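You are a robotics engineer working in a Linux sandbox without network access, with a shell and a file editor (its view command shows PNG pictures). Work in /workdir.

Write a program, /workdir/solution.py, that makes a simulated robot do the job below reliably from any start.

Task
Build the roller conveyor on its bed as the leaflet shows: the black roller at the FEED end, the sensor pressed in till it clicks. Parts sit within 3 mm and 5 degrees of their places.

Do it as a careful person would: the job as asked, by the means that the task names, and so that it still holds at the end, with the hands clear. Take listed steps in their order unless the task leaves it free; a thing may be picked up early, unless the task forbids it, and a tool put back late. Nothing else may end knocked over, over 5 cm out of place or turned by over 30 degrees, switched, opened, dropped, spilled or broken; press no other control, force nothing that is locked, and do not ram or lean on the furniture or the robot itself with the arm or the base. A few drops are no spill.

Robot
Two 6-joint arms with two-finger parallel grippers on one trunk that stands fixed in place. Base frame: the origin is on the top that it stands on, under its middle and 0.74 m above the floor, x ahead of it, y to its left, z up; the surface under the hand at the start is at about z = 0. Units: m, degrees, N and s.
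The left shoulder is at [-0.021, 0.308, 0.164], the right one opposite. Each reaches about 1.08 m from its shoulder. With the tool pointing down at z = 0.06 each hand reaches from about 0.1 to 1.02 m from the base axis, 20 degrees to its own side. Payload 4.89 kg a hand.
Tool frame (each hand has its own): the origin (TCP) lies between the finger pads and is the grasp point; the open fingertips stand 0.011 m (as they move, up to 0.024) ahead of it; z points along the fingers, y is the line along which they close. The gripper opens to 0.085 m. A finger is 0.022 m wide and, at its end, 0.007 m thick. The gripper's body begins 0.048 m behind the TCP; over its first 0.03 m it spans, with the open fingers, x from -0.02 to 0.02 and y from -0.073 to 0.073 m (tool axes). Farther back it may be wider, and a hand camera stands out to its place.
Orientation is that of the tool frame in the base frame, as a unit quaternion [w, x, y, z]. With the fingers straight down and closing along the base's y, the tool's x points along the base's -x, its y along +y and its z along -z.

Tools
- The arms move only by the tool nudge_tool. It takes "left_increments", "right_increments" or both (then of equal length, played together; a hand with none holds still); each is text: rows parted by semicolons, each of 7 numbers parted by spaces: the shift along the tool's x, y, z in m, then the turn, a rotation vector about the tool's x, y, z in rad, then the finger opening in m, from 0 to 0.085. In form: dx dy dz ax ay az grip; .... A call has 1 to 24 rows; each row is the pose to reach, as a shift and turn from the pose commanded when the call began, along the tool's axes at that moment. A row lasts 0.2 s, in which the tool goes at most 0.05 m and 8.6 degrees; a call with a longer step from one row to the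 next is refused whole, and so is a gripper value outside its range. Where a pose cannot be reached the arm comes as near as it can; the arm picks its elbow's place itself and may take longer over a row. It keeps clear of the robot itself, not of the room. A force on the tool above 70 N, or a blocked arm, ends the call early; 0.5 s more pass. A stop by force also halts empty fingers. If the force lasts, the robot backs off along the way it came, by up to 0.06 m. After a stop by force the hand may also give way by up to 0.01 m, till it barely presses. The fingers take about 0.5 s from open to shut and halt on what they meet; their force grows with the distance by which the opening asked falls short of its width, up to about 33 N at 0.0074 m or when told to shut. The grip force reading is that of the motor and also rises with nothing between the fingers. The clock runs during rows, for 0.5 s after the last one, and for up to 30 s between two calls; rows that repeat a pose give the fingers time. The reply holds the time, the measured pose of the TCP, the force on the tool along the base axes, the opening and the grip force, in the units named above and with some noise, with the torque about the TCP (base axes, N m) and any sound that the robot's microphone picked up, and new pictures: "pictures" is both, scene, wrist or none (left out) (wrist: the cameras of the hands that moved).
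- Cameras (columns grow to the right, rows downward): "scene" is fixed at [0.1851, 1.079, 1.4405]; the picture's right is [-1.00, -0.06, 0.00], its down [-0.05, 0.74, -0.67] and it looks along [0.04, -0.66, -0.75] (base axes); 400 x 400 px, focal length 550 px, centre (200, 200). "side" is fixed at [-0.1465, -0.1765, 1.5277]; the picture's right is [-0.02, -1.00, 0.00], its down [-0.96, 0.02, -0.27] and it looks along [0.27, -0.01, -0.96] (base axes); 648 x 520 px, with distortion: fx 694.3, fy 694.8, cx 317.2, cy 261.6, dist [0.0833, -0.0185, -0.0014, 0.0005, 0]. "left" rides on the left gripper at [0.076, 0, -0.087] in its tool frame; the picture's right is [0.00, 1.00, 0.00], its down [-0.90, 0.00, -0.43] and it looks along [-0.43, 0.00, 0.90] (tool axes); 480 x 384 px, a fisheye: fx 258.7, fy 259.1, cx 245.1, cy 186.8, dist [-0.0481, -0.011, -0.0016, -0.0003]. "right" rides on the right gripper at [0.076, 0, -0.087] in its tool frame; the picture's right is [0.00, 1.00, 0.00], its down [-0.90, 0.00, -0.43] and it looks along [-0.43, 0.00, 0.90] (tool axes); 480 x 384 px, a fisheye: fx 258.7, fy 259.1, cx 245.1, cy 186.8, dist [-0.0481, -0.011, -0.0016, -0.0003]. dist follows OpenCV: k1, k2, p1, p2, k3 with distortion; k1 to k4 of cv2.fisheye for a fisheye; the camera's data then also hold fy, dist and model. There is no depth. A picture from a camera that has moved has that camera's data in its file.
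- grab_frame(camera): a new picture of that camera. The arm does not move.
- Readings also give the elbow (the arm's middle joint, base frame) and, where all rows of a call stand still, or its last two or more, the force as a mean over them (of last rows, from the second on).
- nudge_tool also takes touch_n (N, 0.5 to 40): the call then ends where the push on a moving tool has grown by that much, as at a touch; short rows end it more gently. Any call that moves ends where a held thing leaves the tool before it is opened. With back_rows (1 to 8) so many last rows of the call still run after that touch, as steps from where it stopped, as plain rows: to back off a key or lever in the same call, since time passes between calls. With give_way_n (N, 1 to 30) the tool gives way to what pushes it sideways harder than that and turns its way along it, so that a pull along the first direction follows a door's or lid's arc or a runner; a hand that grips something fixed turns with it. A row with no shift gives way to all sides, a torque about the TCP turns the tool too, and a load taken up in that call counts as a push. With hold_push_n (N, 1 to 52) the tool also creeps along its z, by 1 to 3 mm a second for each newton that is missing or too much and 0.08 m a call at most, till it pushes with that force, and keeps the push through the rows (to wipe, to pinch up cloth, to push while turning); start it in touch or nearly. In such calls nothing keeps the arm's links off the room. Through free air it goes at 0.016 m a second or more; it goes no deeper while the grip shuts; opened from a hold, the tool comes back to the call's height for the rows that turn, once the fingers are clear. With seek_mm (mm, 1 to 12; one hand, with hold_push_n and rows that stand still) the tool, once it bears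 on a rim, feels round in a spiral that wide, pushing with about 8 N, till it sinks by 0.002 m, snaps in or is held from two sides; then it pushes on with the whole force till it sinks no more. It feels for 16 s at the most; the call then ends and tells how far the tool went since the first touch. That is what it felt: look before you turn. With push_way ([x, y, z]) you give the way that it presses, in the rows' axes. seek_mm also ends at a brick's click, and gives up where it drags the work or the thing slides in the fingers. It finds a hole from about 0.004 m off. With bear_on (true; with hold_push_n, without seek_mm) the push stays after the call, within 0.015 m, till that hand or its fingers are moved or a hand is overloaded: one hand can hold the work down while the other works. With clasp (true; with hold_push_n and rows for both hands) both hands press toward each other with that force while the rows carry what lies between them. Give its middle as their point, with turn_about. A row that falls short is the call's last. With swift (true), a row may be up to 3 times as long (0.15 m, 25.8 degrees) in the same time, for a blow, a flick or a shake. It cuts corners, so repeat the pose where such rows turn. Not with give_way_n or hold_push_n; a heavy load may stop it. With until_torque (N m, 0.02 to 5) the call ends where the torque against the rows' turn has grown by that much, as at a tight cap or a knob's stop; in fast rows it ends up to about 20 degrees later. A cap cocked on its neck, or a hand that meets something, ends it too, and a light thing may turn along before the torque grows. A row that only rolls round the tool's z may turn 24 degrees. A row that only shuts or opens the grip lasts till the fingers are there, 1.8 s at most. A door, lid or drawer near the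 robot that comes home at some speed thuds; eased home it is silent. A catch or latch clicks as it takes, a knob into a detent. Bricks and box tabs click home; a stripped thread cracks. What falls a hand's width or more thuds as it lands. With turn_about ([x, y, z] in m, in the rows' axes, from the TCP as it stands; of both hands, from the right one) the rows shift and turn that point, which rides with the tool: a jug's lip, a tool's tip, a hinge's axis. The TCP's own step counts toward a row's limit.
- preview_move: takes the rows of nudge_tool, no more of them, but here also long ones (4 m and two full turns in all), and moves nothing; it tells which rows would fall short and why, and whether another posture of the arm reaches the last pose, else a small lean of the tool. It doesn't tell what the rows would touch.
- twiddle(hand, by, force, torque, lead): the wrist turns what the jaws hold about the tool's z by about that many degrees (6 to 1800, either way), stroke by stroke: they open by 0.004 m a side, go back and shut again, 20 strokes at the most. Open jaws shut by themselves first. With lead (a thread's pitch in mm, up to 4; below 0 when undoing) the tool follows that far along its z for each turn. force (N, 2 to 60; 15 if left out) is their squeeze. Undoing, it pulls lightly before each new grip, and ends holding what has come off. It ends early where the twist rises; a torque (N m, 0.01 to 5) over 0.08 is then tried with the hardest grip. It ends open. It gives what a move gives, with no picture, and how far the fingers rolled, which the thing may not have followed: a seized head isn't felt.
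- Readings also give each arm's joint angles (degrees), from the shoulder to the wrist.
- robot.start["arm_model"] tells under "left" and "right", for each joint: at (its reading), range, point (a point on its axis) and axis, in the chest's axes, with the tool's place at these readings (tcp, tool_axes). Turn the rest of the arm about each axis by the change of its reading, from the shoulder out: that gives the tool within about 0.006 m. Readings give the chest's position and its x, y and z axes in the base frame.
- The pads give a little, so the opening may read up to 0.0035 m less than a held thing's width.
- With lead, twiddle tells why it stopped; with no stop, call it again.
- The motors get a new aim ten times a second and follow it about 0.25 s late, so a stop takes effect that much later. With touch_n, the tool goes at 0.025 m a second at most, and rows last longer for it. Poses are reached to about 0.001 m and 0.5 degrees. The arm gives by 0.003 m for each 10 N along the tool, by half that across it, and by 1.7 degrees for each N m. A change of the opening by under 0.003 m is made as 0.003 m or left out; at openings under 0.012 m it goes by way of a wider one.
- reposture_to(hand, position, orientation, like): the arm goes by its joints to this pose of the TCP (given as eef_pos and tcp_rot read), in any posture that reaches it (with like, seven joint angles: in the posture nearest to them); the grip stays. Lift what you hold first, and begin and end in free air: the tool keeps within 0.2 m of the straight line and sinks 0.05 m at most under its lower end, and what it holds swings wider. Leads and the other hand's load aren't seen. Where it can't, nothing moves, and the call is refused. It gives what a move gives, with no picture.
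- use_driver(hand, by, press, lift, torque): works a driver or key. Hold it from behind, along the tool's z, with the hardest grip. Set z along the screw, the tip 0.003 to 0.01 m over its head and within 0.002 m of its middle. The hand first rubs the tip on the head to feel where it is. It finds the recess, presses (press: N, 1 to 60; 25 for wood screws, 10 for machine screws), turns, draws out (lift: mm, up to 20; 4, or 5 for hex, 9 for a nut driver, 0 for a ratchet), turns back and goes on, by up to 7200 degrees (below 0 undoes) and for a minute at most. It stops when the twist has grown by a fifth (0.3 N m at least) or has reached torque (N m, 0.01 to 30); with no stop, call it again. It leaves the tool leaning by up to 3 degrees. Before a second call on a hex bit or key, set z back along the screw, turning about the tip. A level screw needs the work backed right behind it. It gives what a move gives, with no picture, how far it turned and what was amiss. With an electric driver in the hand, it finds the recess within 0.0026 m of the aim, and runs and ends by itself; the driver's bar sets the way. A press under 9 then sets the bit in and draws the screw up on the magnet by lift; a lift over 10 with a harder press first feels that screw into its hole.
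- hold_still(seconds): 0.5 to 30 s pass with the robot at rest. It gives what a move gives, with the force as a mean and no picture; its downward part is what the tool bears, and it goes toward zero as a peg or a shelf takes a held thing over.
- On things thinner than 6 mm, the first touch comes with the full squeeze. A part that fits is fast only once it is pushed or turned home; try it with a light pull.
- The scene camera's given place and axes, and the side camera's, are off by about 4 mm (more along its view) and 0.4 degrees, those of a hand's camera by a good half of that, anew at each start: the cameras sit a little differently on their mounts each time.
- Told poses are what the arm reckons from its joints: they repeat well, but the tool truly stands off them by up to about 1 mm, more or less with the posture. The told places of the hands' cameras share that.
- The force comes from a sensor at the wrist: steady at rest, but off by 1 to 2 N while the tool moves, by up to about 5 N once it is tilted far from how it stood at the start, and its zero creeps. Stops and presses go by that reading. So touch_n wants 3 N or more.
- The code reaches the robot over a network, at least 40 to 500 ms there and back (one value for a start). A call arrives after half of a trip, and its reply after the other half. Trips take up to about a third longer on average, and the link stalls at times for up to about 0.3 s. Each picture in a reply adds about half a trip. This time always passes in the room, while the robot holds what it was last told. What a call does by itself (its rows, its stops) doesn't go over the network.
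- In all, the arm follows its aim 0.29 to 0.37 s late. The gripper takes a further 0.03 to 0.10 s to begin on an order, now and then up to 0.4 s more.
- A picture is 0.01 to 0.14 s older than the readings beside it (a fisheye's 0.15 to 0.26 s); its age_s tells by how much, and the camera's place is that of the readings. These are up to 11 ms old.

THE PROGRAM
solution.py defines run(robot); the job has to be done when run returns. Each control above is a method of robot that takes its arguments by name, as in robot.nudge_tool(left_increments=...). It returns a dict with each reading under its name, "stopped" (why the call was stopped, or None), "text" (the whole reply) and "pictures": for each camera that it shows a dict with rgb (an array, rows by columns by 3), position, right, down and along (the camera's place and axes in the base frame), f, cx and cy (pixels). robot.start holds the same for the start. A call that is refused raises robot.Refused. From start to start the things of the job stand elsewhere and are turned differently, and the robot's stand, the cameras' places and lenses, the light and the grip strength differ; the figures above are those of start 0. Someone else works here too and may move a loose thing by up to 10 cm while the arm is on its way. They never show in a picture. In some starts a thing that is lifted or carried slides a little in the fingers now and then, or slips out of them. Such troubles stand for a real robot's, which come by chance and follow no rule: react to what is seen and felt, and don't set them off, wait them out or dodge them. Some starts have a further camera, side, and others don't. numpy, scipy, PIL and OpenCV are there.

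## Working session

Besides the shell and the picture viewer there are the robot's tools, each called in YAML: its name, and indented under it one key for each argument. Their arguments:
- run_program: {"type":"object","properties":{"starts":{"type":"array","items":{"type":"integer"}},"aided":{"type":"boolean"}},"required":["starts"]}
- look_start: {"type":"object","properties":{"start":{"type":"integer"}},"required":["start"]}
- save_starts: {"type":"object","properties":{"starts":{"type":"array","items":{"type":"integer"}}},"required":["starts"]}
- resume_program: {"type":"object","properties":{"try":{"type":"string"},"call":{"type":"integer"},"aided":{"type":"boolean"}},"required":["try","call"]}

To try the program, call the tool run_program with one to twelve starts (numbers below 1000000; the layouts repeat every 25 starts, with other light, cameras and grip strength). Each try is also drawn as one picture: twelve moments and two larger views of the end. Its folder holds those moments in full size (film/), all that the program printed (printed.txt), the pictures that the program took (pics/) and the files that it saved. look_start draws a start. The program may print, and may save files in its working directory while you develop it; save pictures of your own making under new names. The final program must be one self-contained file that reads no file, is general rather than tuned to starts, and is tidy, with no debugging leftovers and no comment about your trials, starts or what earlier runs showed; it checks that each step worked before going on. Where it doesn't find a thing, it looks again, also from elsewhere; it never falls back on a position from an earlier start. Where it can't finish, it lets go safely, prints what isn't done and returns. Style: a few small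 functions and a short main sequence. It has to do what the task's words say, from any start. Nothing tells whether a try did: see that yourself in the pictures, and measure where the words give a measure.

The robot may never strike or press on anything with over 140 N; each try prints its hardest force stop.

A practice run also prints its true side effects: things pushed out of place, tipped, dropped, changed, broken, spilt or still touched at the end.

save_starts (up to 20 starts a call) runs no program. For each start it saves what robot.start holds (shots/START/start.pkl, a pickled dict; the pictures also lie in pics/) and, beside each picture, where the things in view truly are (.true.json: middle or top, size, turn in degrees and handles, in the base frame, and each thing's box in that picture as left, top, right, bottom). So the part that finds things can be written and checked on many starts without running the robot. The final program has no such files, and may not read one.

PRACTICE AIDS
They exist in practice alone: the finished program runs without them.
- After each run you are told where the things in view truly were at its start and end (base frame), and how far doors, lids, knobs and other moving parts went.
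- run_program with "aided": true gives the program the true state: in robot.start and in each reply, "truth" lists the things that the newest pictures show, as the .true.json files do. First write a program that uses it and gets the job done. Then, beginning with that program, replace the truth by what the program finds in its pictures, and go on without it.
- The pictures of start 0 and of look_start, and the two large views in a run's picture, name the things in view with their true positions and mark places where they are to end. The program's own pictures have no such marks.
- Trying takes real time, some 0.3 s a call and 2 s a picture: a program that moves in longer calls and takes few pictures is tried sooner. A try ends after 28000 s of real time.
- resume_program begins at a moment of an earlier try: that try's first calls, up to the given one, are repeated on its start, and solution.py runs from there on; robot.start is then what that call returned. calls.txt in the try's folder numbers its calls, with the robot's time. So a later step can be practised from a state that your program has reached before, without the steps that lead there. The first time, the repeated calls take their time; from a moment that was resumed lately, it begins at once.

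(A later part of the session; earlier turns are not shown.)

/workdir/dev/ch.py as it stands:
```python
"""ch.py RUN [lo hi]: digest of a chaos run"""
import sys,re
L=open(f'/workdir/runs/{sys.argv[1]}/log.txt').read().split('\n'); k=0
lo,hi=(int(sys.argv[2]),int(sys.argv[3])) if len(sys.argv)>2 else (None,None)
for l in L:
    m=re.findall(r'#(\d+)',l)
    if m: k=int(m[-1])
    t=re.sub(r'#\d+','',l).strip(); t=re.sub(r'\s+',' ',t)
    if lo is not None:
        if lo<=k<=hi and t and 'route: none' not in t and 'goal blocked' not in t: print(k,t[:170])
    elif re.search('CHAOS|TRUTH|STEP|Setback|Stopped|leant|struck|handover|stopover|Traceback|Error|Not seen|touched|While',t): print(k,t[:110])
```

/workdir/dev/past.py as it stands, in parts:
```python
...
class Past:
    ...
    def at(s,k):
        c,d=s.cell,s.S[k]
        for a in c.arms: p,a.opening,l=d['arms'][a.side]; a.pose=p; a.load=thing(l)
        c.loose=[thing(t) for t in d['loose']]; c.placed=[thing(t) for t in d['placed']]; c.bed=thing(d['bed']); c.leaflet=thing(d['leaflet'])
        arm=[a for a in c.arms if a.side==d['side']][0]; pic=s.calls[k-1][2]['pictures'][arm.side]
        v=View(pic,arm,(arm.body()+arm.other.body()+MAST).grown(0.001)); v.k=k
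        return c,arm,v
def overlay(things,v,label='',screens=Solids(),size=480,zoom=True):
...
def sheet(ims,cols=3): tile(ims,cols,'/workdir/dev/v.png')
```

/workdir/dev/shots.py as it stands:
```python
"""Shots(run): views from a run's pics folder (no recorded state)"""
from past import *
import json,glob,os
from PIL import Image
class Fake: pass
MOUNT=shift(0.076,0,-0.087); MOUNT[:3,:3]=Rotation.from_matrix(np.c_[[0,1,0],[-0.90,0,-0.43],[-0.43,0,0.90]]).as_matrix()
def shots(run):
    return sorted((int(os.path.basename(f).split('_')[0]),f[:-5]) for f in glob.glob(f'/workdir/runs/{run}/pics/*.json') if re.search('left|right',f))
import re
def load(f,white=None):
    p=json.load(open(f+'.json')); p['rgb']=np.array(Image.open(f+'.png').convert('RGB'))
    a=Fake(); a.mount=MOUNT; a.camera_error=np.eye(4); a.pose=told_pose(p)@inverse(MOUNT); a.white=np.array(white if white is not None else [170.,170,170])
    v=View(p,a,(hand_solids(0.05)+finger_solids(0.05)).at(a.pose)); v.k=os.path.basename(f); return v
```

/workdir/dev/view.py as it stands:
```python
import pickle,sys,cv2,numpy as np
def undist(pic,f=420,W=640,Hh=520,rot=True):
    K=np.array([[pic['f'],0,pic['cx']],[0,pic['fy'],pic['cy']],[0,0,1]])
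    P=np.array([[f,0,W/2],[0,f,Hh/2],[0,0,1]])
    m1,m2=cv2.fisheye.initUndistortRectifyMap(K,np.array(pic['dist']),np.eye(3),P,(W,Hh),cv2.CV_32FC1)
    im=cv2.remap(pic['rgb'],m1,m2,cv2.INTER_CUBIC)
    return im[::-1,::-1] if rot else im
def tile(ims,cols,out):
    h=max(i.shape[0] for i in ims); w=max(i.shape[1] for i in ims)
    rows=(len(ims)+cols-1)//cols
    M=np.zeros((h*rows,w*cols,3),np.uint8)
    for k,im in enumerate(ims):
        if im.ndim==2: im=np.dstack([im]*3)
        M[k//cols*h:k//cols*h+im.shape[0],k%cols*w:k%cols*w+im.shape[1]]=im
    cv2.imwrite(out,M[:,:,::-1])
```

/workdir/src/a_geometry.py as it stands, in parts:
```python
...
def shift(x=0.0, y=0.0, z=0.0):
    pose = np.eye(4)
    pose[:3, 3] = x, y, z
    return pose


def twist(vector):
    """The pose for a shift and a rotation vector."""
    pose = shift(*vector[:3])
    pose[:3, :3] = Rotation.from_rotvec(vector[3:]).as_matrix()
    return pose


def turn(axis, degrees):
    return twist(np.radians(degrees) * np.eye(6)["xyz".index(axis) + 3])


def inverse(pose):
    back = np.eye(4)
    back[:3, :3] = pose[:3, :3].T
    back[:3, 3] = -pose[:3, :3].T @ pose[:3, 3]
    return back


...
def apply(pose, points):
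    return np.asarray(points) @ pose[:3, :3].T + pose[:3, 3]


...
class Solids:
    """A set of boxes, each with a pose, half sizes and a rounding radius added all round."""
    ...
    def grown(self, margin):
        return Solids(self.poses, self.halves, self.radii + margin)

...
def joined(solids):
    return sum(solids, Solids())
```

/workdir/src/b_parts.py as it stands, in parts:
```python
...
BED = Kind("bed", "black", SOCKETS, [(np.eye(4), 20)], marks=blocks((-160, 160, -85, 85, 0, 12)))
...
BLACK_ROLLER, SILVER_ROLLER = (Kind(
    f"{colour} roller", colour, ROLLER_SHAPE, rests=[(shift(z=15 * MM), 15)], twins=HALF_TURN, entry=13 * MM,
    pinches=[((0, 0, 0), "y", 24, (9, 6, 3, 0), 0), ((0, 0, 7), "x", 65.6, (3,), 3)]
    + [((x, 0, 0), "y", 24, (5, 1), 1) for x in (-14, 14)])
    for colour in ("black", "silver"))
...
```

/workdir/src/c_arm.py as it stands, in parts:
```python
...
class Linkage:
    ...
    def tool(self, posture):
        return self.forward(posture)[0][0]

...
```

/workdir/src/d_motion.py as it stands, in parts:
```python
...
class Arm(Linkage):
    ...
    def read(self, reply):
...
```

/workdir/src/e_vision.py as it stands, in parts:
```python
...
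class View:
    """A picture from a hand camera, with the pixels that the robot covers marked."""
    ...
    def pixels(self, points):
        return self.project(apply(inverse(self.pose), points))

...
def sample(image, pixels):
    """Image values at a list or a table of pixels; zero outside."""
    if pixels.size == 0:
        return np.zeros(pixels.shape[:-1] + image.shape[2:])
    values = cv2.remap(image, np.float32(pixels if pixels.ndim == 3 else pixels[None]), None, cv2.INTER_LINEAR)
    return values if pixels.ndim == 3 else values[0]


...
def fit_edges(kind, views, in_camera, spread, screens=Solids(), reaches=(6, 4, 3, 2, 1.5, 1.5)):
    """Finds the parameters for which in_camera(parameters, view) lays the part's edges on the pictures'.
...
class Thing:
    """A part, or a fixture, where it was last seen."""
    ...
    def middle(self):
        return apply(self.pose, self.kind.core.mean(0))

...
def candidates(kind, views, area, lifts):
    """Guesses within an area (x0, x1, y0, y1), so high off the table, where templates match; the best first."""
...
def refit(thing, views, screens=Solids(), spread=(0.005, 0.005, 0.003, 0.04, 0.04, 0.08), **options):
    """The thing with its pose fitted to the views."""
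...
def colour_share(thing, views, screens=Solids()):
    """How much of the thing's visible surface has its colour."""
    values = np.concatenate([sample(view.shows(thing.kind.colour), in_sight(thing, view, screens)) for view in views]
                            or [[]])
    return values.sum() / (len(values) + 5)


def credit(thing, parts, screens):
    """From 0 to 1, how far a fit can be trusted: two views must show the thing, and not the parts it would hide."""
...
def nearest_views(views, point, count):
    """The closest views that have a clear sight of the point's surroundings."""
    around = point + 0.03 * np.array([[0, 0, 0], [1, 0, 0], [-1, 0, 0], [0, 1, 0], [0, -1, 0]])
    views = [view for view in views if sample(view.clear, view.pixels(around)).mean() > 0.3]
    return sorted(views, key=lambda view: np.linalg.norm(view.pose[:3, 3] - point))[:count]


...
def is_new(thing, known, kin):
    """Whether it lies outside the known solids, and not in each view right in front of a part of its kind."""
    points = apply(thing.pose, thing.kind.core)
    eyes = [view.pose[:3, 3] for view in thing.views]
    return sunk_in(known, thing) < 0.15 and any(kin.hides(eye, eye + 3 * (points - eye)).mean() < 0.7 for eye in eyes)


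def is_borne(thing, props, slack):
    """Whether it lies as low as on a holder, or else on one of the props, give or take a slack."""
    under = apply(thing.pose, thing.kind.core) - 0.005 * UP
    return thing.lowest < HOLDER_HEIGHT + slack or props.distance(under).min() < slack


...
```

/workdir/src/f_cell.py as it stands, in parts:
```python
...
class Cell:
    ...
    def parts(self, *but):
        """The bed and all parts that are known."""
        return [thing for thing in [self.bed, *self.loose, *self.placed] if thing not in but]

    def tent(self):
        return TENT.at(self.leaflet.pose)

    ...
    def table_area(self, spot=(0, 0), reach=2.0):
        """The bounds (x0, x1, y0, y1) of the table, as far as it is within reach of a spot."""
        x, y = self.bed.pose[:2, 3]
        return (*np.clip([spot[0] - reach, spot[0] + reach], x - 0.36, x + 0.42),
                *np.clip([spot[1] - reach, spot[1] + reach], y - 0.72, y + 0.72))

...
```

```bash
cd /workdir/dev && python ch.py 028_start212 385 600 | cut -c1-150 | head -70
```

```text
387 in hand [0.1, 0.0, -0.1, 0.0, 0.4, -0.0] support 0.79 evidence 217 views 1
387 bed [0.5, -1.2, -0.1, -0.0, 0.0, 0.0] 0.79
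387 lowered [ 0.5 0.3 -0.5] [ 0.6 0.3 -0.2]
394 bed [-0.0, 0.3, -0.1, -0.0, 0.0, 0.1] 0.84
394 placed sensor arch [-0.5, 0.3, 0.1, 0.0, -0.0, 0.0] 0.7 support 0.83
394 STEP DONE sensor arch calls 25 drops 0
394 sensor
400 look sensor [0.488 0.295 0.013] 0.12 2 []
406 look sensor [0.488 0.295 0.013] 0.3 2 [([0.489, 0.295, 0.012], 0.93)]
412 look sensor [0.489 0.295 0.012] 0.12 2 []
418 look sensor [0.489 0.295 0.012] 0.3 2 [([0.488, 0.295, 0.012], 0.97)]
424 look sensor [0.488 0.295 0.012] 0.12 2 [([0.488, 0.295, 0.014], 0.75)]
424 lookalikes [3.7, 2.0, 1.6, -0.7, 0.5, 0.0] 0.75 0.81 True
427 dot [np.float64(0.017362999916076594)]
427 dot [np.float64(0.38884006738662724)]
427 left lean 15 0.046 0.046 0.3 [-0.02 0. 0.007]
432 hover [-0.0, 0.0, 0.0, -0.3, 0.0, -0.0] support 0.44
432 confirm sensor support 0.03 share 0.00
432 Setback: the sensor is no longer where it was seen.
438 look sensor [0.49 0.297 0.01 ] 0.12 2 []
444 look sensor [0.49 0.297 0.01 ] 0.3 2 []
444 look sensor [0.577 0.175 0. ] 0.2 0 []
452 look sensor [0.598 0.486 0. ] 0.27 2 []
458 look sensor [0.336 0.255 0. ] 0.2 2 []
464 look sensor [0.373 0.38 0. ] 0.22 2 []
464 look sensor [ 0.604 -0.027 0. ] 0.24 0 []
472 look sensor [ 0.274 -0.077 0. ] 0.26 2 []
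480 look sensor [0.574 0.656 0. ] 0.3 2 []
487 look sensor [0.123 0.22 0. ] 0.24 2 []
493 look sensor [0.287 0.697 0. ] 0.23 2 []
493 look sensor [0.099 0.483 0. ] 0.24 0 []
501 look sensor [ 0.109 -0.053 0. ] 0.23 2 []
509 look sensor [0.087 0.717 0. ] 0.26 2 []
517 look sensor [ 0.51 -0.226 0. ] 0.22 2 []
523 look sensor [ 0.376 -0.319 0. ] 0.22 2 []
530 look sensor [ 0.094 -0.23 0. ] 0.21 2 []
537 look sensor [ 0.549 -0.536 0. ] 0.26 2 []
543 look sensor [ 0.306 -0.479 0. ] 0.29 2 []
549 look sensor [ 0.084 -0.547 0. ] 0.29 2 []
549 Setback: no sensor can be taken to its seat.
557 look sensor [0.323 0.023 0. ] 0.24 2 []
563 look sensor [0.345 0.262 0. ] 0.25 2 []
571 look sensor [ 0.131 -0.032 0. ] 0.28 2 []
571 look sensor [ 0.55 -0.004 0. ] 0.29 0 []
579 look sensor [ 0.284 -0.238 0. ] 0.3 2 []
587 look sensor [0.042 0.246 0. ] 0.3 2 []
593 look sensor [0.518 0.259 0. ] 0.28 2 [([0.538, 0.328, 0.013], 0.96)]
593 STEP GIVEN UP sensor 595
593 Stopped: dev budget. Not done: sensor, the sensor's click.
```

```bash
cd /workdir/dev && cat > t52.py <<'EOF'
from past import *
def trace(kind,views,area,parts,barred,truth):
    props=joined(p.solids for p in parts); known=props+barred; kin=joined(p.solids for p in parts if p.kind is kind)
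    out=[]
    for n,g in enumerate(itertools.islice(candidates(kind,views,area,[0]),40)):
        d=np.linalg.norm(g.middle[:2]-truth[:2])
        ok=is_borne(g,props,0.012) and is_new(g,known,kin.grown(MM))
        if d<0.03 or n<2:
            t=refit(g,g.views,known); out.append(t)
            print(f'  cand {n} d {d*1000:.0f} score {g.support:.2f} ok {ok} views {len(g.views)} -> d {np.linalg.norm(t.middle-truth)*1000:.0f} sup {t.support:.2f} ev {t.evidence:.0f} share {colour_share(t,t.views,known):.2f} credit {credit(t,parts,known):.2f} low {t.lowest*1000:.0f}')
    return out
if __name__=='__main__':
    P=Past('028_start212'); ims=[]
    for ks,truth in ((397,400),(0.489,0.295,0.012)),((409,412),(0.489,0.295,0.012)),((435,438),(0.539,0.328,0.012)),((441,444),(0.539,0.328,0.012)):
        views=[P.at(k)[2] for k in ks]; c=P.cell; print(ks,views[0].arm.white)
        trace(SENSOR,views,c.table_area((0.489,0.295),0.24),[p for p in c.parts() if p.kind is not SENSOR],c.tent(),np.array(truth))
        ims+=[overlay([],v,zoom=False,size=400) for v in views]
    sheet(ims,4)
EOF
python t52.py
```

```text
(397, 400) [198.3384  213.21964 216.57602]
  cand 0 d 0 score 0.67 ok True views 2 -> d 2 sup 0.99 ev 193 share 0.25 credit 1.00 low 1
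  cand 1 d 293 score 0.50 ok True views 1 -> d 293 sup 0.40 ev 11 share 0.00 credit 0.31 low -1
(409, 412) [198.3384  213.21964 216.57602]
  cand 0 d 0 score 0.61 ok True views 2 -> d 1 sup 0.77 ev 183 share 0.17 credit 1.00 low 1
  cand 1 d 86 score 0.51 ok True views 2 -> d 86 sup 0.29 ev -9 share 0.00 credit 0.00 low -0
(435, 438) [198.3384  213.21964 216.57602]
  cand 0 d 1 score 0.79 ok True views 2 -> d 2 sup 0.76 ev 146 share 0.19 credit 1.00 low 1
  cand 1 d 320 score 0.47 ok True views 1 -> d 321 sup 0.42 ev 13 share 0.00 credit 0.34 low -1
(441, 444) [198.3384  213.21964 216.57602]
  cand 0 d 1 score 0.64 ok True views 2 -> d 1 sup 0.77 ev 83 share 0.19 credit 1.00 low -1
  cand 1 d 134 score 0.58 ok True views 2 -> d 132 sup 0.56 ev 23 share 0.00 credit 0.79 low -1
```

View /workdir/dev/v.png

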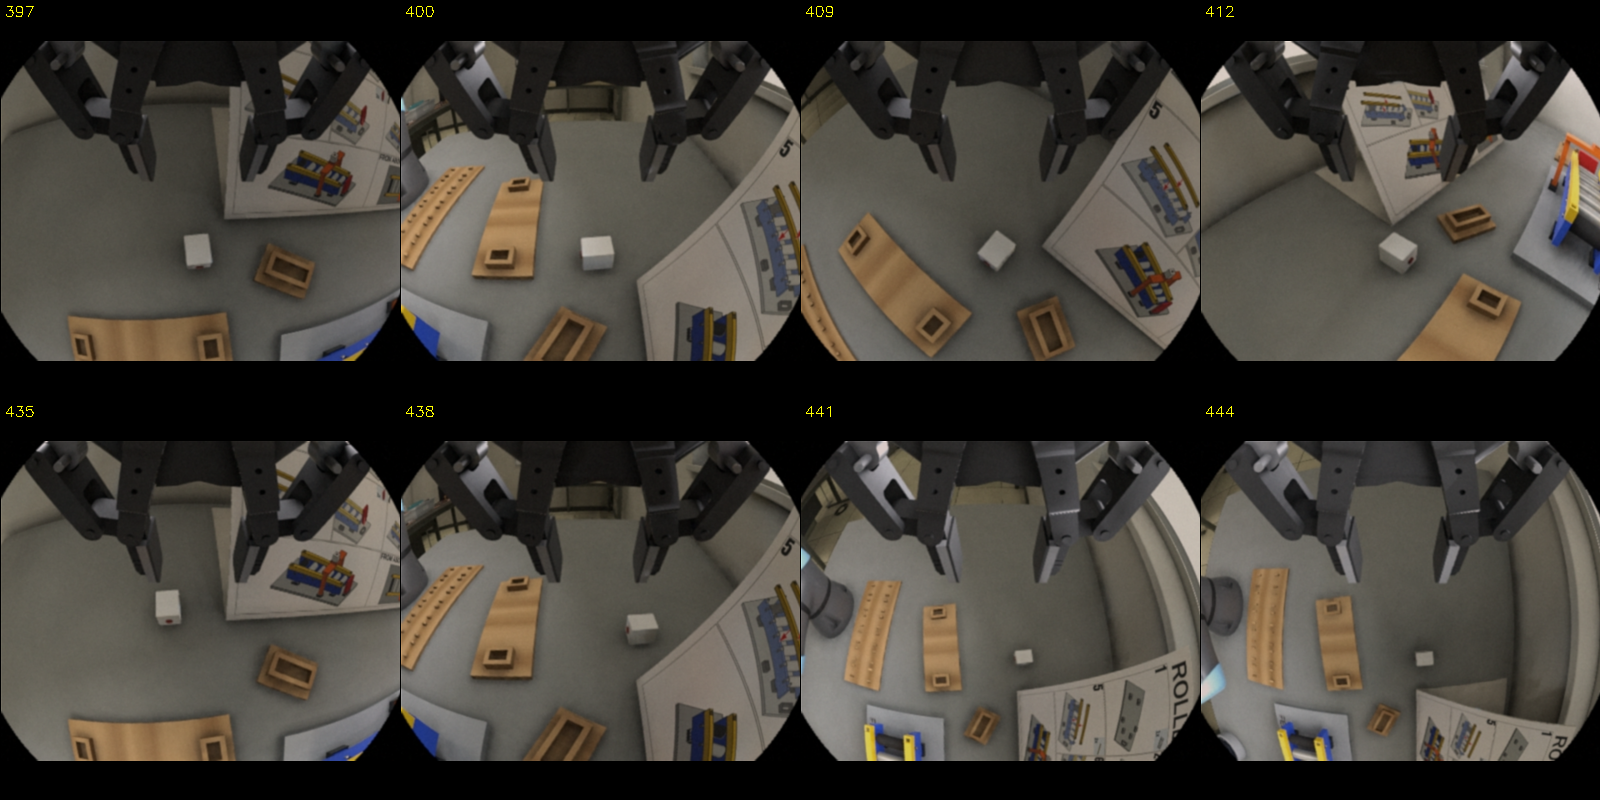

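```bash
cd /workdir/dev && cat > t53.py <<'EOF'
from shots import *
from t52 import trace
ims=[]
for run,truth in ('028_start215',(0.157,0.256,0.012)),('028_start214',(0.147,0.531,0.012)):
    S=shots(run); truth=np.array(truth)
    left=[f for k,f in S if 'left' in f]
    cal=[load(f) for f in left[4:8]]
    bed=np.array([0.31,-0.25 if '215' in run else 0.05,0.012])
    white=np.median([sample(v.image,v.pixels(bed+np.linspace((0,-0.06,0),(0,0.06,0),30))) for v in cal[-3:]],axis=(0,1)); print(run,white)
    groups=[left[:4]]+([left[-4:-2],left[-2:]] if '215' in run else [])
    for g in groups:
        views=[load(f,white) for f in g]; print([v.k for v in views])
        trace(SILVER_ROLLER,views,(truth[0]-0.1,truth[0]+0.1,truth[1]-0.1,truth[1]+0.1),[],Solids(),truth)
        ims+=[overlay([],v,zoom=False,size=400) for v in views]
sheet(ims,4)
EOF
python t53.py; head -c 800 ../runs/028_start214/log.txt | cut -c140-
```

```text
028_start215 [135.66833 138.24081 131.98503]
['000_left', '013_left', '016_left', '020_left']
  cand 0 d 4 score 0.60 ok True views 1 -> d 5 sup 0.62 ev 33 share 0.50 credit 0.57 low 3
['299_left', '302_left']
  cand 0 d 2 score 0.51 ok True views 2 -> d 7 sup 0.30 ev -4 share 0.58 credit 0.00 low 5
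['306_left', '309_left']
  cand 0 d 5 score 0.49 ok True views 2 -> d 5 sup 0.33 ev -8 share 0.64 credit 0.00 low 0
  cand 1 d 108 score 0.20 ok True views 2 -> d 109 sup 0.10 ev -67 share 0.50 credit 0.00 low 3
028_start214 [179.84656 183.28908 181.52704]
['000_left', '006_left', '009_left', '027_left']
  cand 0 d 100 score 0.55 ok True views 1 -> d 99 sup 0.17 ev 1 share 0.30 credit 0.05 low 3
  cand 1 d 4 score 0.34 ok True views 1 -> d 5 sup 0.33 ev 6 share 0.52 credit 0.20 low 2
#55[('side frame', [0.423, -0.274, 0.043], 0.81), ('side frame', [0.369, -0.268, 0.043], 0.8), ('guide rail', [0.261, -0.288, 0.01], 0.81), ('guide rail', [0.193, -0.25, 0.007], 0.79), ('end stop', [0.366, 0.276, 0.045], 0.8), ('sensor arch', [0.406, 0.519, 0.082], 0.83), ('black roller', [0.231, 0.345, 0.019], 0.79), ('silver roller', [0.25, 0.267, 0.019], 0.82), ('silver roller', [0.222, 0.383, 0.018], 0.8), ('silver roller', [0.212, 0.422, 0.019], 0.81), ('silver roller', [0.241, 0.307, 0.019], 0.73), ('sensor', [0.439, 0.246, 0.012], 0.77)]
```

View /workdir/dev/v.png

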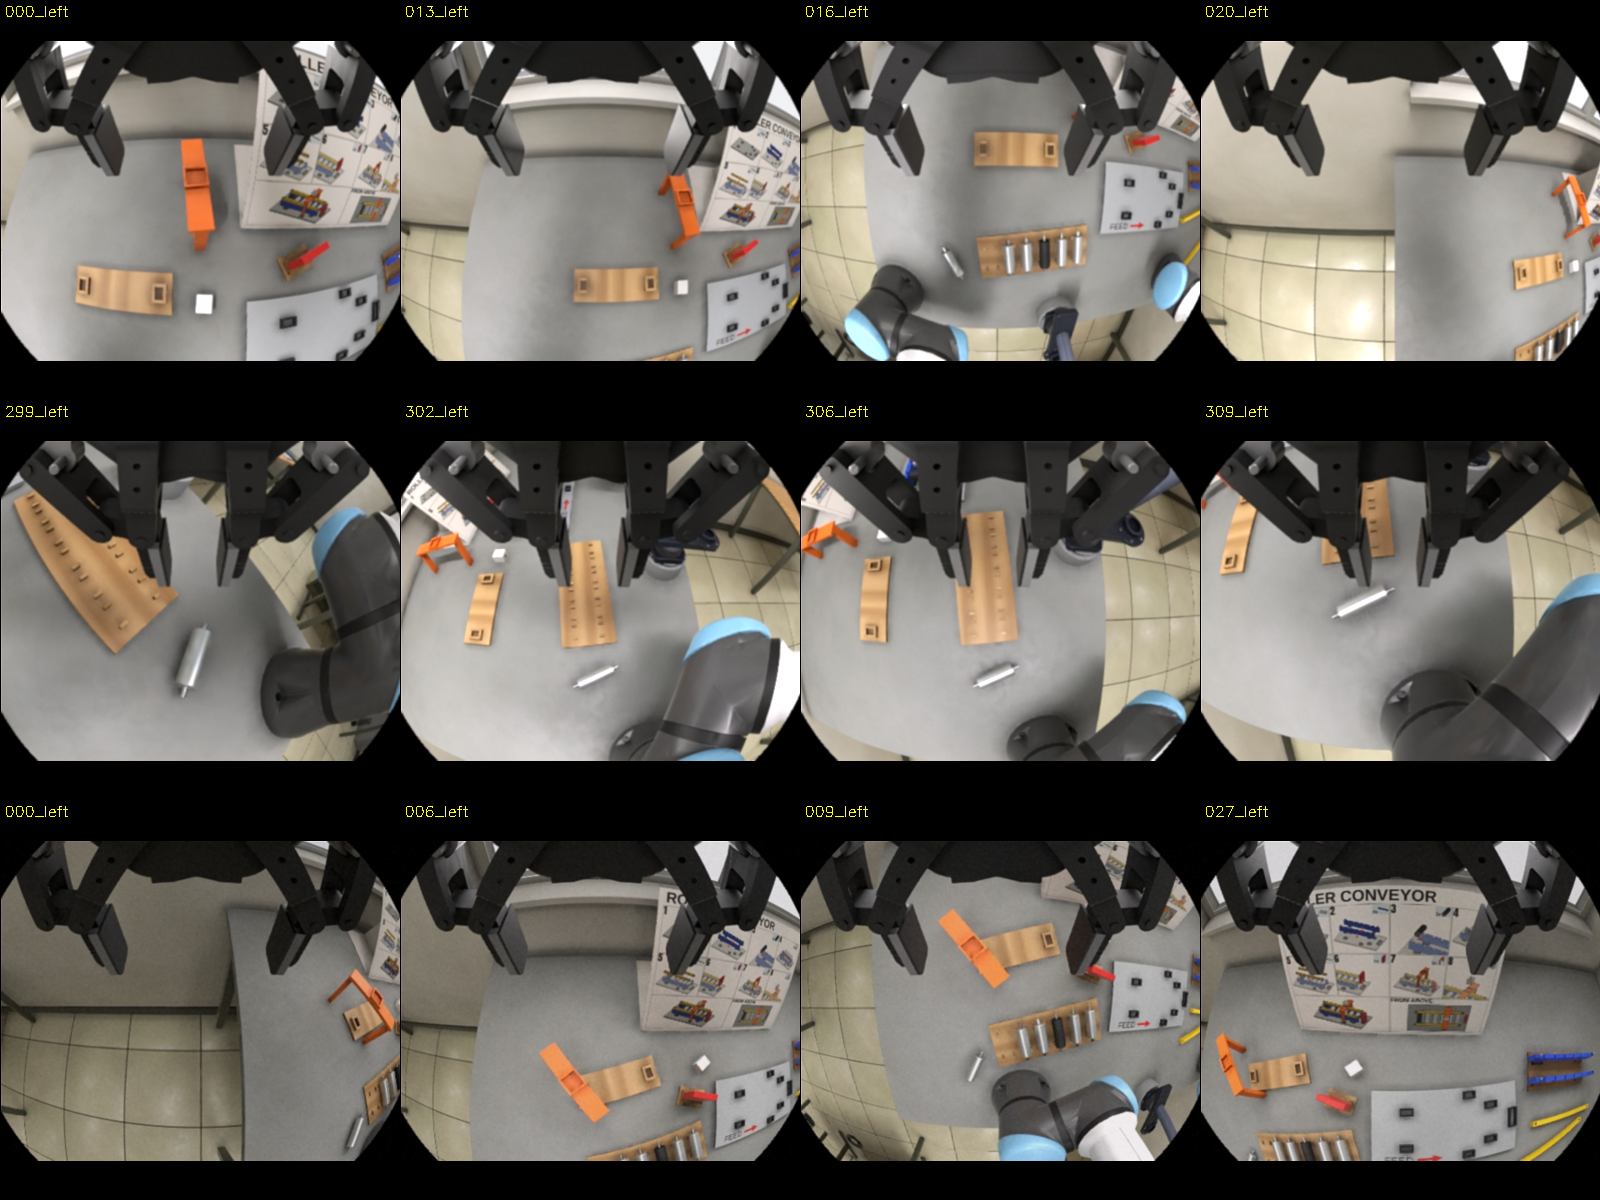

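```bash
cd /workdir/dev && cat > mkroll.py <<'EOF'
"""collects the views of rollers on the bare table from recorded runs -> roll.pkl"""
from past import *
import glob,os,re
TR={'028_start204':(0.261,0.59,69),'028_start205':(0.367,0.489,143),'028_start211':(0.212,0.594,-58),'028_start212':(0.317,0.604,113),'028_start218':(0.198,0.605,150),'028_start219':(0.181,0.61,-134),'028_start220':(0.33,0.577,-58),
    '025_start7':(0.244,0.552,124),'025_start10':(0.373,0.568,19)}
class A: pass
def light(v):
    a=A(); a.mount,a.camera_error,a.white,a.side=v.arm.mount,v.arm.camera_error,v.arm.white,v.arm.side; v.arm=a; v.evidence={}; return v
if __name__=='__main__':
    ims=[]
    for run,(x,y,yaw) in TR.items():
        P=Past(run); t=Thing(SILVER_ROLLER,shift(x,y,0.012)@turn('z',yaw)); n=0
        L=open(f'../runs/{run}/log.txt').read()
        print(run,[l.strip()[-60:] for l in L.split('\n') if 'look silver' in l and abs(float(re.findall(r'[-\d.]+',l.split('look silver roller')[1])[1])-y)<0.01][:2])
        for k in P.keys[16:]:
            d=P.S[k]; p=d['arms'][d['side']][0]
            if np.linalg.norm(p[:3,3]-t.middle)<0.16 and not d['arms'][d['side']][2] and n<2 and any(l[0]=='silver roller' and np.linalg.norm(l[1][:3,3]-t.middle)<0.01 for l in d['loose'][:99]) and d['caller']=='look_at':
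                c,a,v=P.at(k); n+=1
                im=overlay([t],v,run[-3:],size=300); ims.append(im)
    sheet(ims,6)
EOF
python mkroll.py
```

```text
028_start204 ['ler [0.259 0.582 0.016] 0.14 2 [([0.262, 0.59, 0.013], 0.5)]', 'r [0.262 0.59  0.012] 0.14 2 [([0.173, 0.564, 0.012], 0.42)]']
028_start205 ['ler [0.367 0.489 0.011] 0.14 2 [([0.366, 0.49, 0.012], 0.5)]']
028_start211 ['r [0.215 0.59  0.015] 0.14 2 [([0.212, 0.594, 0.011], 0.59)]']
028_start212 ['r [0.317 0.605 0.009] 0.14 2 [([0.317, 0.604, 0.013], 0.58)]']
028_start218 ['r [0.2   0.603 0.012] 0.14 2 [([0.198, 0.605, 0.013], 0.46)]']
028_start219 ['er [0.182 0.61  0.013] 0.14 2 [([0.182, 0.61, 0.013], 0.61)]']
028_start220 ['er [0.33  0.578 0.012] 0.14 2 [([0.33, 0.578, 0.013], 0.54)]']
025_start7 ['er [0.242 0.553 0.012] 0.14 2 [([0.244, 0.552, 0.012], 0.6)]']
025_start10 []
```

View /workdir/dev/v.png

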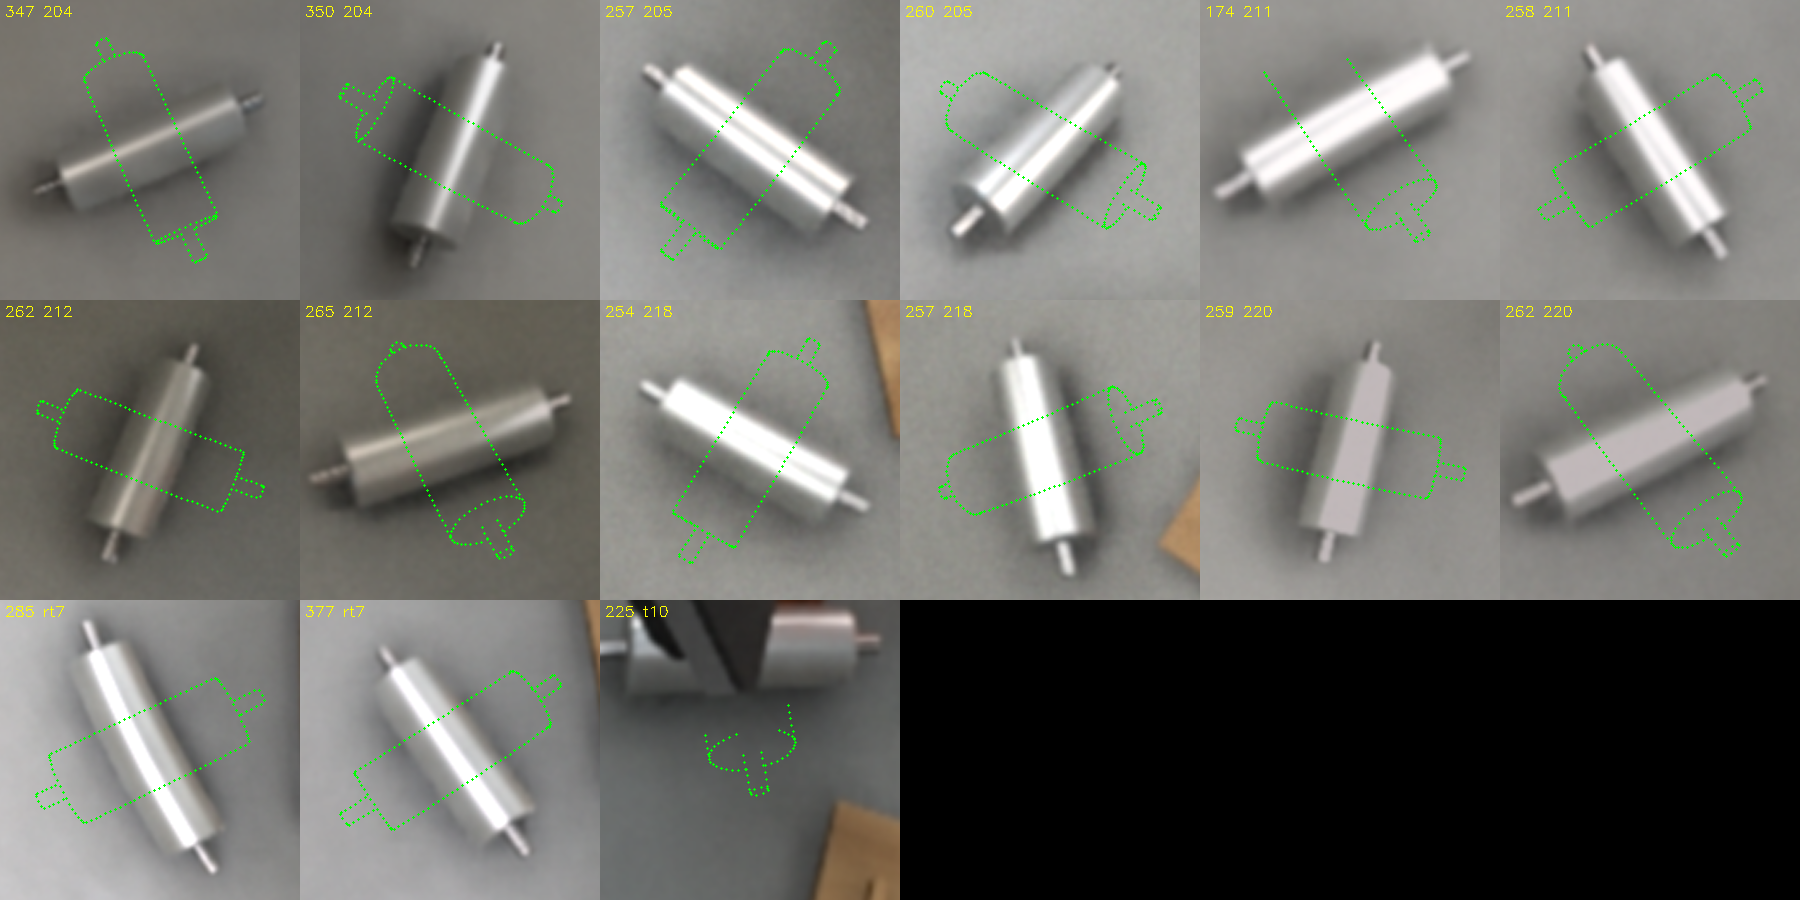

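```bash
cd /workdir/dev && cat > mkroll.py <<'EOF'
"""collects the views of rollers on the bare table from recorded runs -> roll.pkl"""
from shots import *
import glob,os,re,copy
TR={'028_start204':(0.261,0.59,69),'028_start205':(0.367,0.489,143),'028_start211':(0.212,0.594,-58),'028_start212':(0.317,0.604,113),'028_start218':(0.198,0.605,150),'028_start219':(0.181,0.61,-134),'028_start220':(0.33,0.577,-58),
    '025_start7':(0.244,0.552,124)}
def pack(v): return dict(tool=v.tool,mount=v.arm.mount,err=v.arm.camera_error,white=v.arm.white,centre=v.centre,focal=v.focal,lens=v.lens,image=np.float16(v.image),clear=np.uint8(v.clear),k=v.k)
def unpack(d):
    v=View.__new__(View); a=Fake(); a.mount,a.camera_error,a.white=d['mount'],d['err'],d['white']
    v.arm,v.tool,v.centre,v.focal,v.lens,v.image,v.clear,v.k,v.evidence=a,d['tool'],d['centre'],d['focal'],d['lens'],np.float32(d['image']),np.float32(d['clear']),d['k'],{}
    return v
if __name__=='__main__':
    D=[]
    for run,(x,y,yaw) in TR.items():
        P=Past(run); pose=shift(x,y,0.012)@turn('z',yaw+90); t=Thing(SILVER_ROLLER,pose)
        sv=[P.at(k)[2] for k in P.keys[:16]]; D.append((run,'survey',pose,[pack(v) for v in nearest_views(sv,t.middle,8)]))
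        ks=[k for k in P.keys[16:] if np.linalg.norm(P.S[k]['arms'][P.S[k]['side']][0][:3,3]-t.middle)<0.16 and P.S[k]['caller'] in('look_at','grip') and
            [l for l in P.S[k]['loose'] if l[0]=='silver roller'][:1] and np.linalg.norm([l for l in P.S[k]['loose'] if l[0]=='silver roller'][0][1][:3,3]-t.middle)<0.012][:3]
        print(run,ks,[P.S[k]['caller'] for k in ks])
        D.append((run,'close',pose,[pack(P.at(k)[2]) for k in ks[:2]]))
    for run,(x,y,yaw),by in ('028_start215',(0.157,0.256,-64),-0.25),('028_start214',(0.147,0.531,-114),0.05):
        S=shots(run); left=[f for k,f in S if 'left' in f][1:]; vs=[load(f) for f in left[:8]]; bed=shift(0.31,by,0)@turn('z',-90)
        state,sup,_=fit_edges(BED,vs,lambda s,v: inverse(v.tool@MOUNT@twist(s[6:]))@bed@twist(s[:6]),[0.01,0.01,1e-6,1e-6,1e-6,0.05,0.003,0.003,0.004,0.005,0.005,0.005],reaches=(8,6,4,3,2,1.5,1.5,1.5))
        white=np.median([sample(v.image,v.pixels(apply(bed,np.linspace((-0.06,0,0.012),(0.06,0,0.012),30)))) for v in vs[-3:]],axis=(0,1)); print(run,sup,state.round(4))
        pose=shift(x,y,0.012)@turn('z',yaw+90)
        for name,g in [('survey',left[:8])]+([('close',left[-4:-2]),('far',left[-2:])] if '215' in run else []):
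            views=[load(f,white) for f in g]
            for v in views: v.arm.camera_error=twist(state[6:])
            D.append((run,name,pose,[pack(v) for v in nearest_views(views,pose[:3,3],8)]))
    pickle.dump(D,open('roll.pkl','wb'))
EOF
python mkroll.py && cat > t54.py <<'EOF'
from mkroll import *
import e_vision,b_parts
D=[(r,n,p,[unpack(v) for v in vs]) for r,n,p,vs in pickle.load(open('roll.pkl','rb'))]
G=[]
for r,n,p,vs in D:
    x,y=p[:2,3]; G.append(min(itertools.islice(candidates(SILVER_ROLLER,vs,(x-0.07,x+0.07,y-0.07,y+0.07),[0]),3),key=lambda g:np.linalg.norm(g.middle-p[:3,3])))
def test(label,fit=lambda g,vs:refit(g,vs),show=False):
    out={};ims=[]
    for (r,n,p,vs),g in zip(D,G):
        t=fit(g,vs); d=apply(inverse(p),t.middle)*1000
        out.setdefault('close' if n=='close' else 'far',[]).append((t.support,t.evidence,np.hypot(*d[:2]),abs(d[2])))
        if show: ims+=[overlay([t],v,f'{r[-3:]} {n} {t.support:.2f}',size=220) for v in vs[:2 if n!='survey' else 1]]
    for n,v in out.items():
        v=np.array(v); print(label,n,'sup',v[:,0].round(2),'ev',v[:,1].round().astype(int),'xy',v[:,2].round(1),'z',v[:,3].round().astype(int))
    if show: sheet(ims,8)
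if __name__=='__main__':
    np.set_printoptions(linewidth=250); test('now',show=True)
EOF
python t54.py
```

```text
028_start204 [347, 350, 355] ['look_at', 'look_at', 'grip']
028_start205 [257, 260, 264] ['look_at', 'look_at', 'grip']
028_start211 [258, 261, 265] ['look_at', 'look_at', 'grip']
028_start212 [262, 265, 269] ['look_at', 'look_at', 'grip']
028_start218 [254, 257, 261] ['look_at', 'look_at', 'grip']
028_start219 [342] ['grip']
028_start220 [259, 262, 266] ['look_at', 'look_at', 'grip']
025_start7 [377, 380, 384] ['look_at', 'look_at', 'grip']
028_start215 0.7978243242981176 [-0.0004  0.0005 -0.     -0.      0.     -0.0002 -0.0001  0.0024  0.
 -0.0006 -0.0062 -0.001 ]
028_start214 0.815778155402308 [ 0.0001  0.0007 -0.      0.      0.     -0.0001 -0.0001  0.0022 -0.0013
  0.0006  0.0035  0.0024]
now far sup [0.49 0.52 0.5  0.55 0.39 0.41 0.41 0.45 0.55 0.44 0.36] ev [61 61 33 83  5 13 21 48 57 14  8] xy [8.6 2.8 4.5 1.  1.6 3.4 1.  2.1 1.3 5.4 8.2] z [4 3 3 3 0 3 1 1 0 1 7]
now close sup [0.5  0.5  0.59 0.59 0.43 0.53 0.55 0.59 0.45] ev [ 68  54 105 128  35  65 105 105  44] xy [0.8 1.2 0.2 0.6 1.3 0.8 0.8 0.4 0.8] z [1 0 1 1 1 1 1 0 0]
```

View /workdir/dev/v.png

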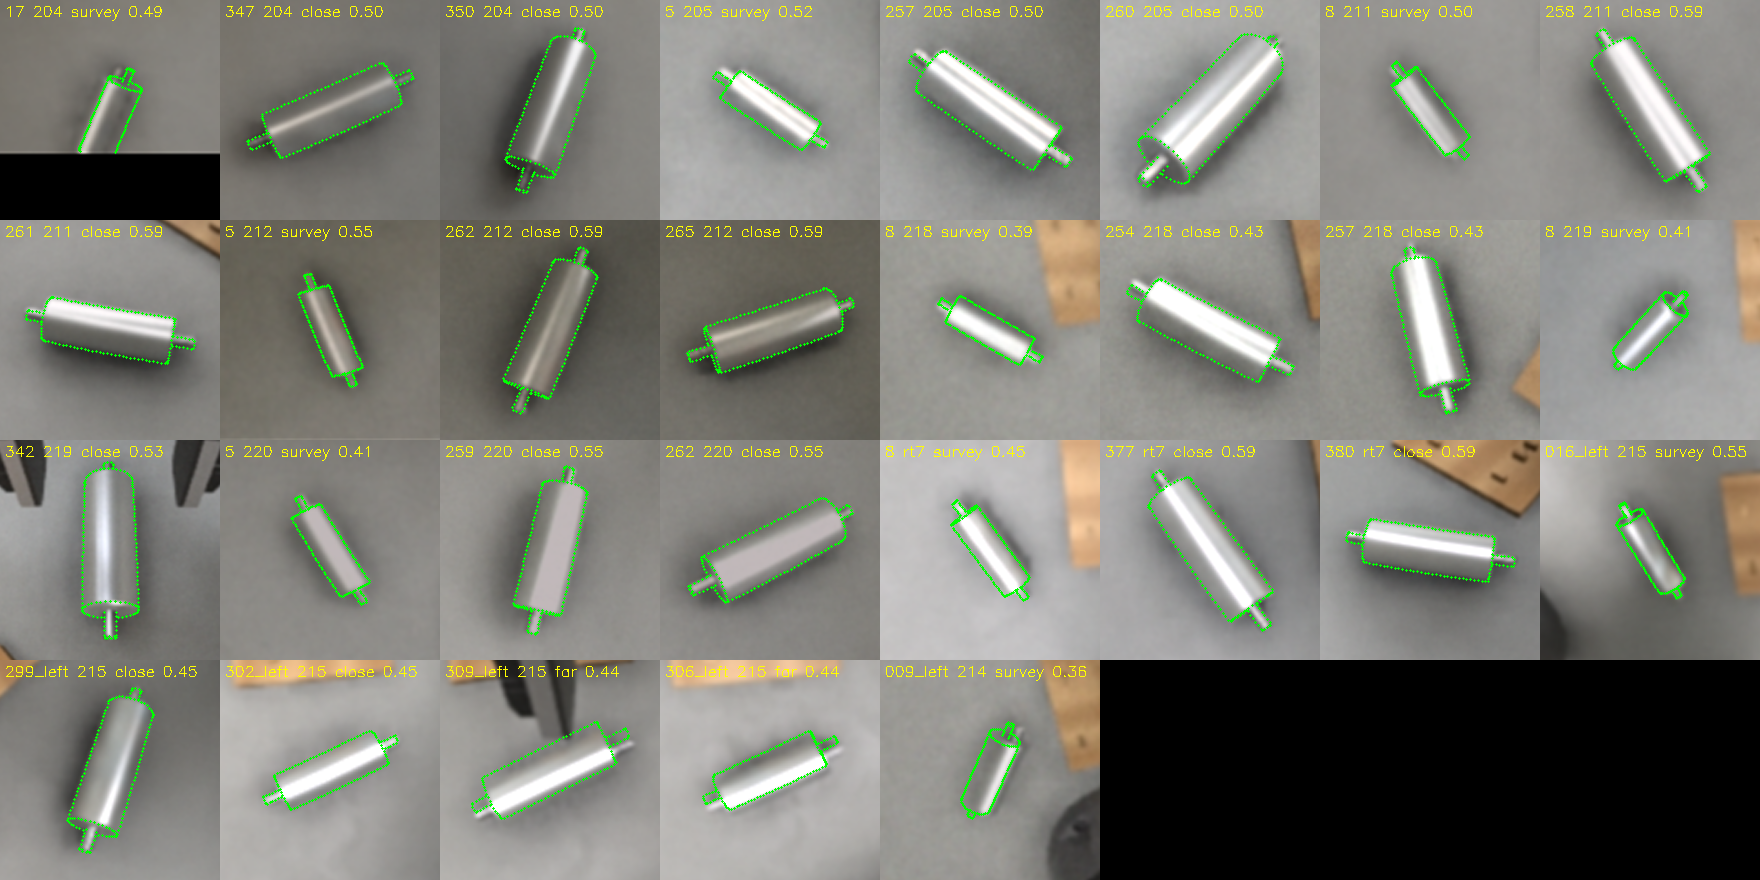

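```bash
cd /workdir/dev && cat > t55.py <<'EOF'
from t54 import *
np.set_printoptions(linewidth=250)
def mk_contour(piece):
    def rod_contour(eye, half_length, radius):
        facing = np.arctan2(eye[2], eye[1]); spread = np.arccos(min(radius / np.hypot(*eye[1:]), 1))
        sp=2*MM if radius>5*MM else piece*MM
        stations = np.arange(sp/2 - half_length, half_length, sp); rim = np.arange(0, 2 * np.pi, sp / radius)
        angles = np.r_[np.repeat([facing - spread, facing + spread], len(stations)), rim, rim]
        x = np.r_[stations, stations, np.repeat([-half_length, half_length], len(rim))]
        ways = np.c_[0 * x, -np.sin(angles), np.cos(angles)]; ways[:2 * len(stations)] = 1, 0, 0
        return np.c_[x, radius * np.cos(angles), radius * np.sin(angles)], ways * 2*MM
    return rod_contour
def mk_edges(grey,cap):
    def find_edges(view, pixels, normals, reach, shiny):
        steps = np.arange(-reach - 1.5, reach + 1.51, 0.5)
        profile = sample(view.image, pixels[:, None] + steps[:, None] * normals[:, None])
        change = profile[:, 2:] - profile[:, :-2]
        if shiny:
            mean=change.mean(2, keepdims=True); lim=cap*np.sqrt(profile[:, 1:-1].sum(2,keepdims=True) + 30)/1.732
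            change = 2.5 * (change-mean) + (lim*np.tanh(grey*mean/lim) if cap<50 else grey*mean)
        slope = np.linalg.norm(change, axis=2) / np.sqrt(profile[:, 1:-1].sum(2) + 30)
        before, peak, after = slope[:, :-2], slope[:, 1:-1], slope[:, 2:]
        steps = steps[2:-2]
        merit = np.minimum(peak, 1.5) * np.exp(-(steps / reach) ** 2) * (peak >= before) * (peak > after)
        best = np.arange(len(pixels)), merit.argmax(1)
        bend = np.minimum(before[best] - 2 * peak[best] + after[best], -1e-6)
        return steps[best[1]] + np.clip(0.25 * (before[best] - after[best]) / bend, -0.5, 0.5), peak[best] * (merit[best] > 0)
    return find_edges
if __name__=='__main__':
  for piece,grey,cap in (2,1,99),(1,0.5,99),(0.67,0.5,99),(1,1,99),(2,1.5,0.6),(1,1.5,0.6),(0.67,1.5,0.6),(0.67,1.2,0.8):
    b_parts.rod_contour=mk_contour(piece); e_vision.find_edges=mk_edges(grey,cap); test(f'{piece} {grey} {cap}')
EOF
python t55.py
```

```text
2 1 99 far sup [0.62 0.54 0.44 0.58 0.43 0.56 0.43 0.51 0.66 0.45 0.71] ev [90 80 13 90 20 39 39 62 83 19 71] xy [7.6 2.3 1.7 1.2 1.5 3.1 0.5 2.2 1.9 2.  2.4] z [3 0 2 3 1 2 0 1 2 0 3]
2 1 99 close sup [0.66 0.65 0.72 0.63 0.61 0.74 0.6  0.71 0.64] ev [140 131 146 148 112 132 125 143  94] xy [0.8 0.3 0.2 0.6 0.2 0.8 0.6 0.4 0.7] z [0 1 1 1 1 0 1 0 1]
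1 0.5 99 far sup [0.49 0.51 0.5  0.58 0.52 0.42 0.47 0.5  0.55 0.38 0.43] ev [ 63  95  42 118  46  23  70  77  75  10  19] xy [7.4 0.5 3.  1.1 4.3 3.4 0.2 2.1 1.3 2.1 3.6] z [3 1 2 3 0 3 1 1 0 1 2]
1 0.5 99 close sup [0.51 0.5  0.62 0.59 0.47 0.46 0.56 0.61 0.49] ev [ 86  78 128 146  63  40 128 125  65] xy [0.8 1.3 0.3 0.7 0.2 1.1 0.8 0.5 0.6] z [1 0 1 1 1 1 1 0 1]
0.67 0.5 99 far sup [0.46 0.57 0.49 0.59 0.51 0.43 0.52 0.51 0.56 0.54 0.45] ev [ 55 147  51 155  47  33 117 105  93  90  28] xy [4.7 0.6 2.6 1.1 2.8 3.5 0.4 2.2 1.2 0.8 3.5] z [1 2 2 3 1 3 1 0 0 1 2]
0.67 0.5 99 close sup [0.53 0.54 0.65 0.6  0.47 0.41 0.59 0.6  0.53] ev [112 112 150 167  86  40 170 151  93] xy [0.8 1.2 0.4 0.8 0.3 0.8 0.8 0.2 0.6] z [1 0 1 1 1 1 1 0 1]
1 1 99 far sup [0.56 0.54 0.49 0.62 0.52 0.57 0.52 0.56 0.65 0.49 0.72] ev [ 86 112  31 129  34  53  86  96 102  40  85] xy [4.7 0.5 1.7 1.2 1.1 3.4 0.3 2.3 1.7 2.  2.3] z [1 1 2 4 1 3 0 0 1 0 3]
1 1 99 close sup [0.67 0.65 0.74 0.64 0.59 0.71 0.65 0.72 0.64] ev [172 160 181 167 130 137 160 181 119] xy [0.8 0.3 0.3 0.6 0.2 0.8 0.7 0.5 0.6] z [0 1 0 1 1 0 1 0 1]
2 1.5 0.6 far sup [0.69 0.62 0.51 0.7  0.61 0.64 0.53 0.69 0.73 0.72 0.76] ev [115  91  27 107  37  50  54 104 109 109  79] xy [1.4 1.2 3.7 0.5 2.7 3.2 0.8 1.9 1.8 0.6 1.7] z [3 0 4 2 3 3 0 1 2 1 3]
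2 1.5 0.6 close sup [0.72 0.71 0.71 0.69 0.62 0.8  0.65 0.73 0.7 ] ev [162 168 137 156 115 145 141 162 110] xy [0.8 0.2 0.2 0.6 0.1 0.8 0.6 0.5 0.7] z [0 1 0 1 1 0 1 1 1]
1 1.5 0.6 far sup [0.7  0.66 0.5  0.73 0.58 0.64 0.59 0.7  0.73 0.73 0.76] ev [146 134  36 147  48  62 100 131 128 134  95] xy [1.2 0.8 3.6 0.5 2.1 3.2 0.7 1.9 1.8 0.7 1.7] z [3 1 3 2 3 3 1 1 2 1 3]
1 1.5 0.6 close sup [0.72 0.73 0.72 0.71 0.61 0.78 0.67 0.73 0.7 ] ev [193 199 172 189 135 149 178 192 142] xy [0.9 0.2 0.2 0.7 0.1 0.8 0.6 0.5 0.7] z [0 1 0 1 1 1 1 0 1]
0.67 1.5 0.6 far sup [0.7  0.69 0.59 0.74 0.58 0.66 0.63 0.73 0.73 0.77 0.77] ev [179 184  55 189  63  79 143 158 151 173 113] xy [0.6 0.7 1.5 0.6 1.8 2.1 0.8 1.8 1.8 0.7 1.3] z [3 0 3 2 2 4 1 0 2 1 3]
0.67 1.5 0.6 close sup [0.73 0.74 0.74 0.7  0.64 0.75 0.69 0.74 0.72] ev [232 243 211 225 171 162 223 230 171] xy [0.9 0.2 0.2 0.8 0.2 0.8 0.7 0.5 0.6] z [1 1 0 1 1 1 1 0 1]
0.67 1.2 0.8 far sup [0.64 0.63 0.54 0.67 0.55 0.61 0.6  0.67 0.67 0.76 0.76] ev [139 165  56 164  52  69 132 160 135 174 107] xy [1.  0.5 1.6 0.2 1.5 3.3 0.8 2.2 1.5 1.  2.1] z [3 1 3 1 2 3 1 0 1 0 3]
0.67 1.2 0.8 close sup [0.72 0.67 0.73 0.69 0.61 0.76 0.67 0.76 0.71] ev [221 214 222 228 164 156 206 199 168] xy [0.9 0.3 0.3 0.8 0.1 0.9 0.8 0.7 0.5] z [1 2 0 1 1 0 1 0 1]
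```

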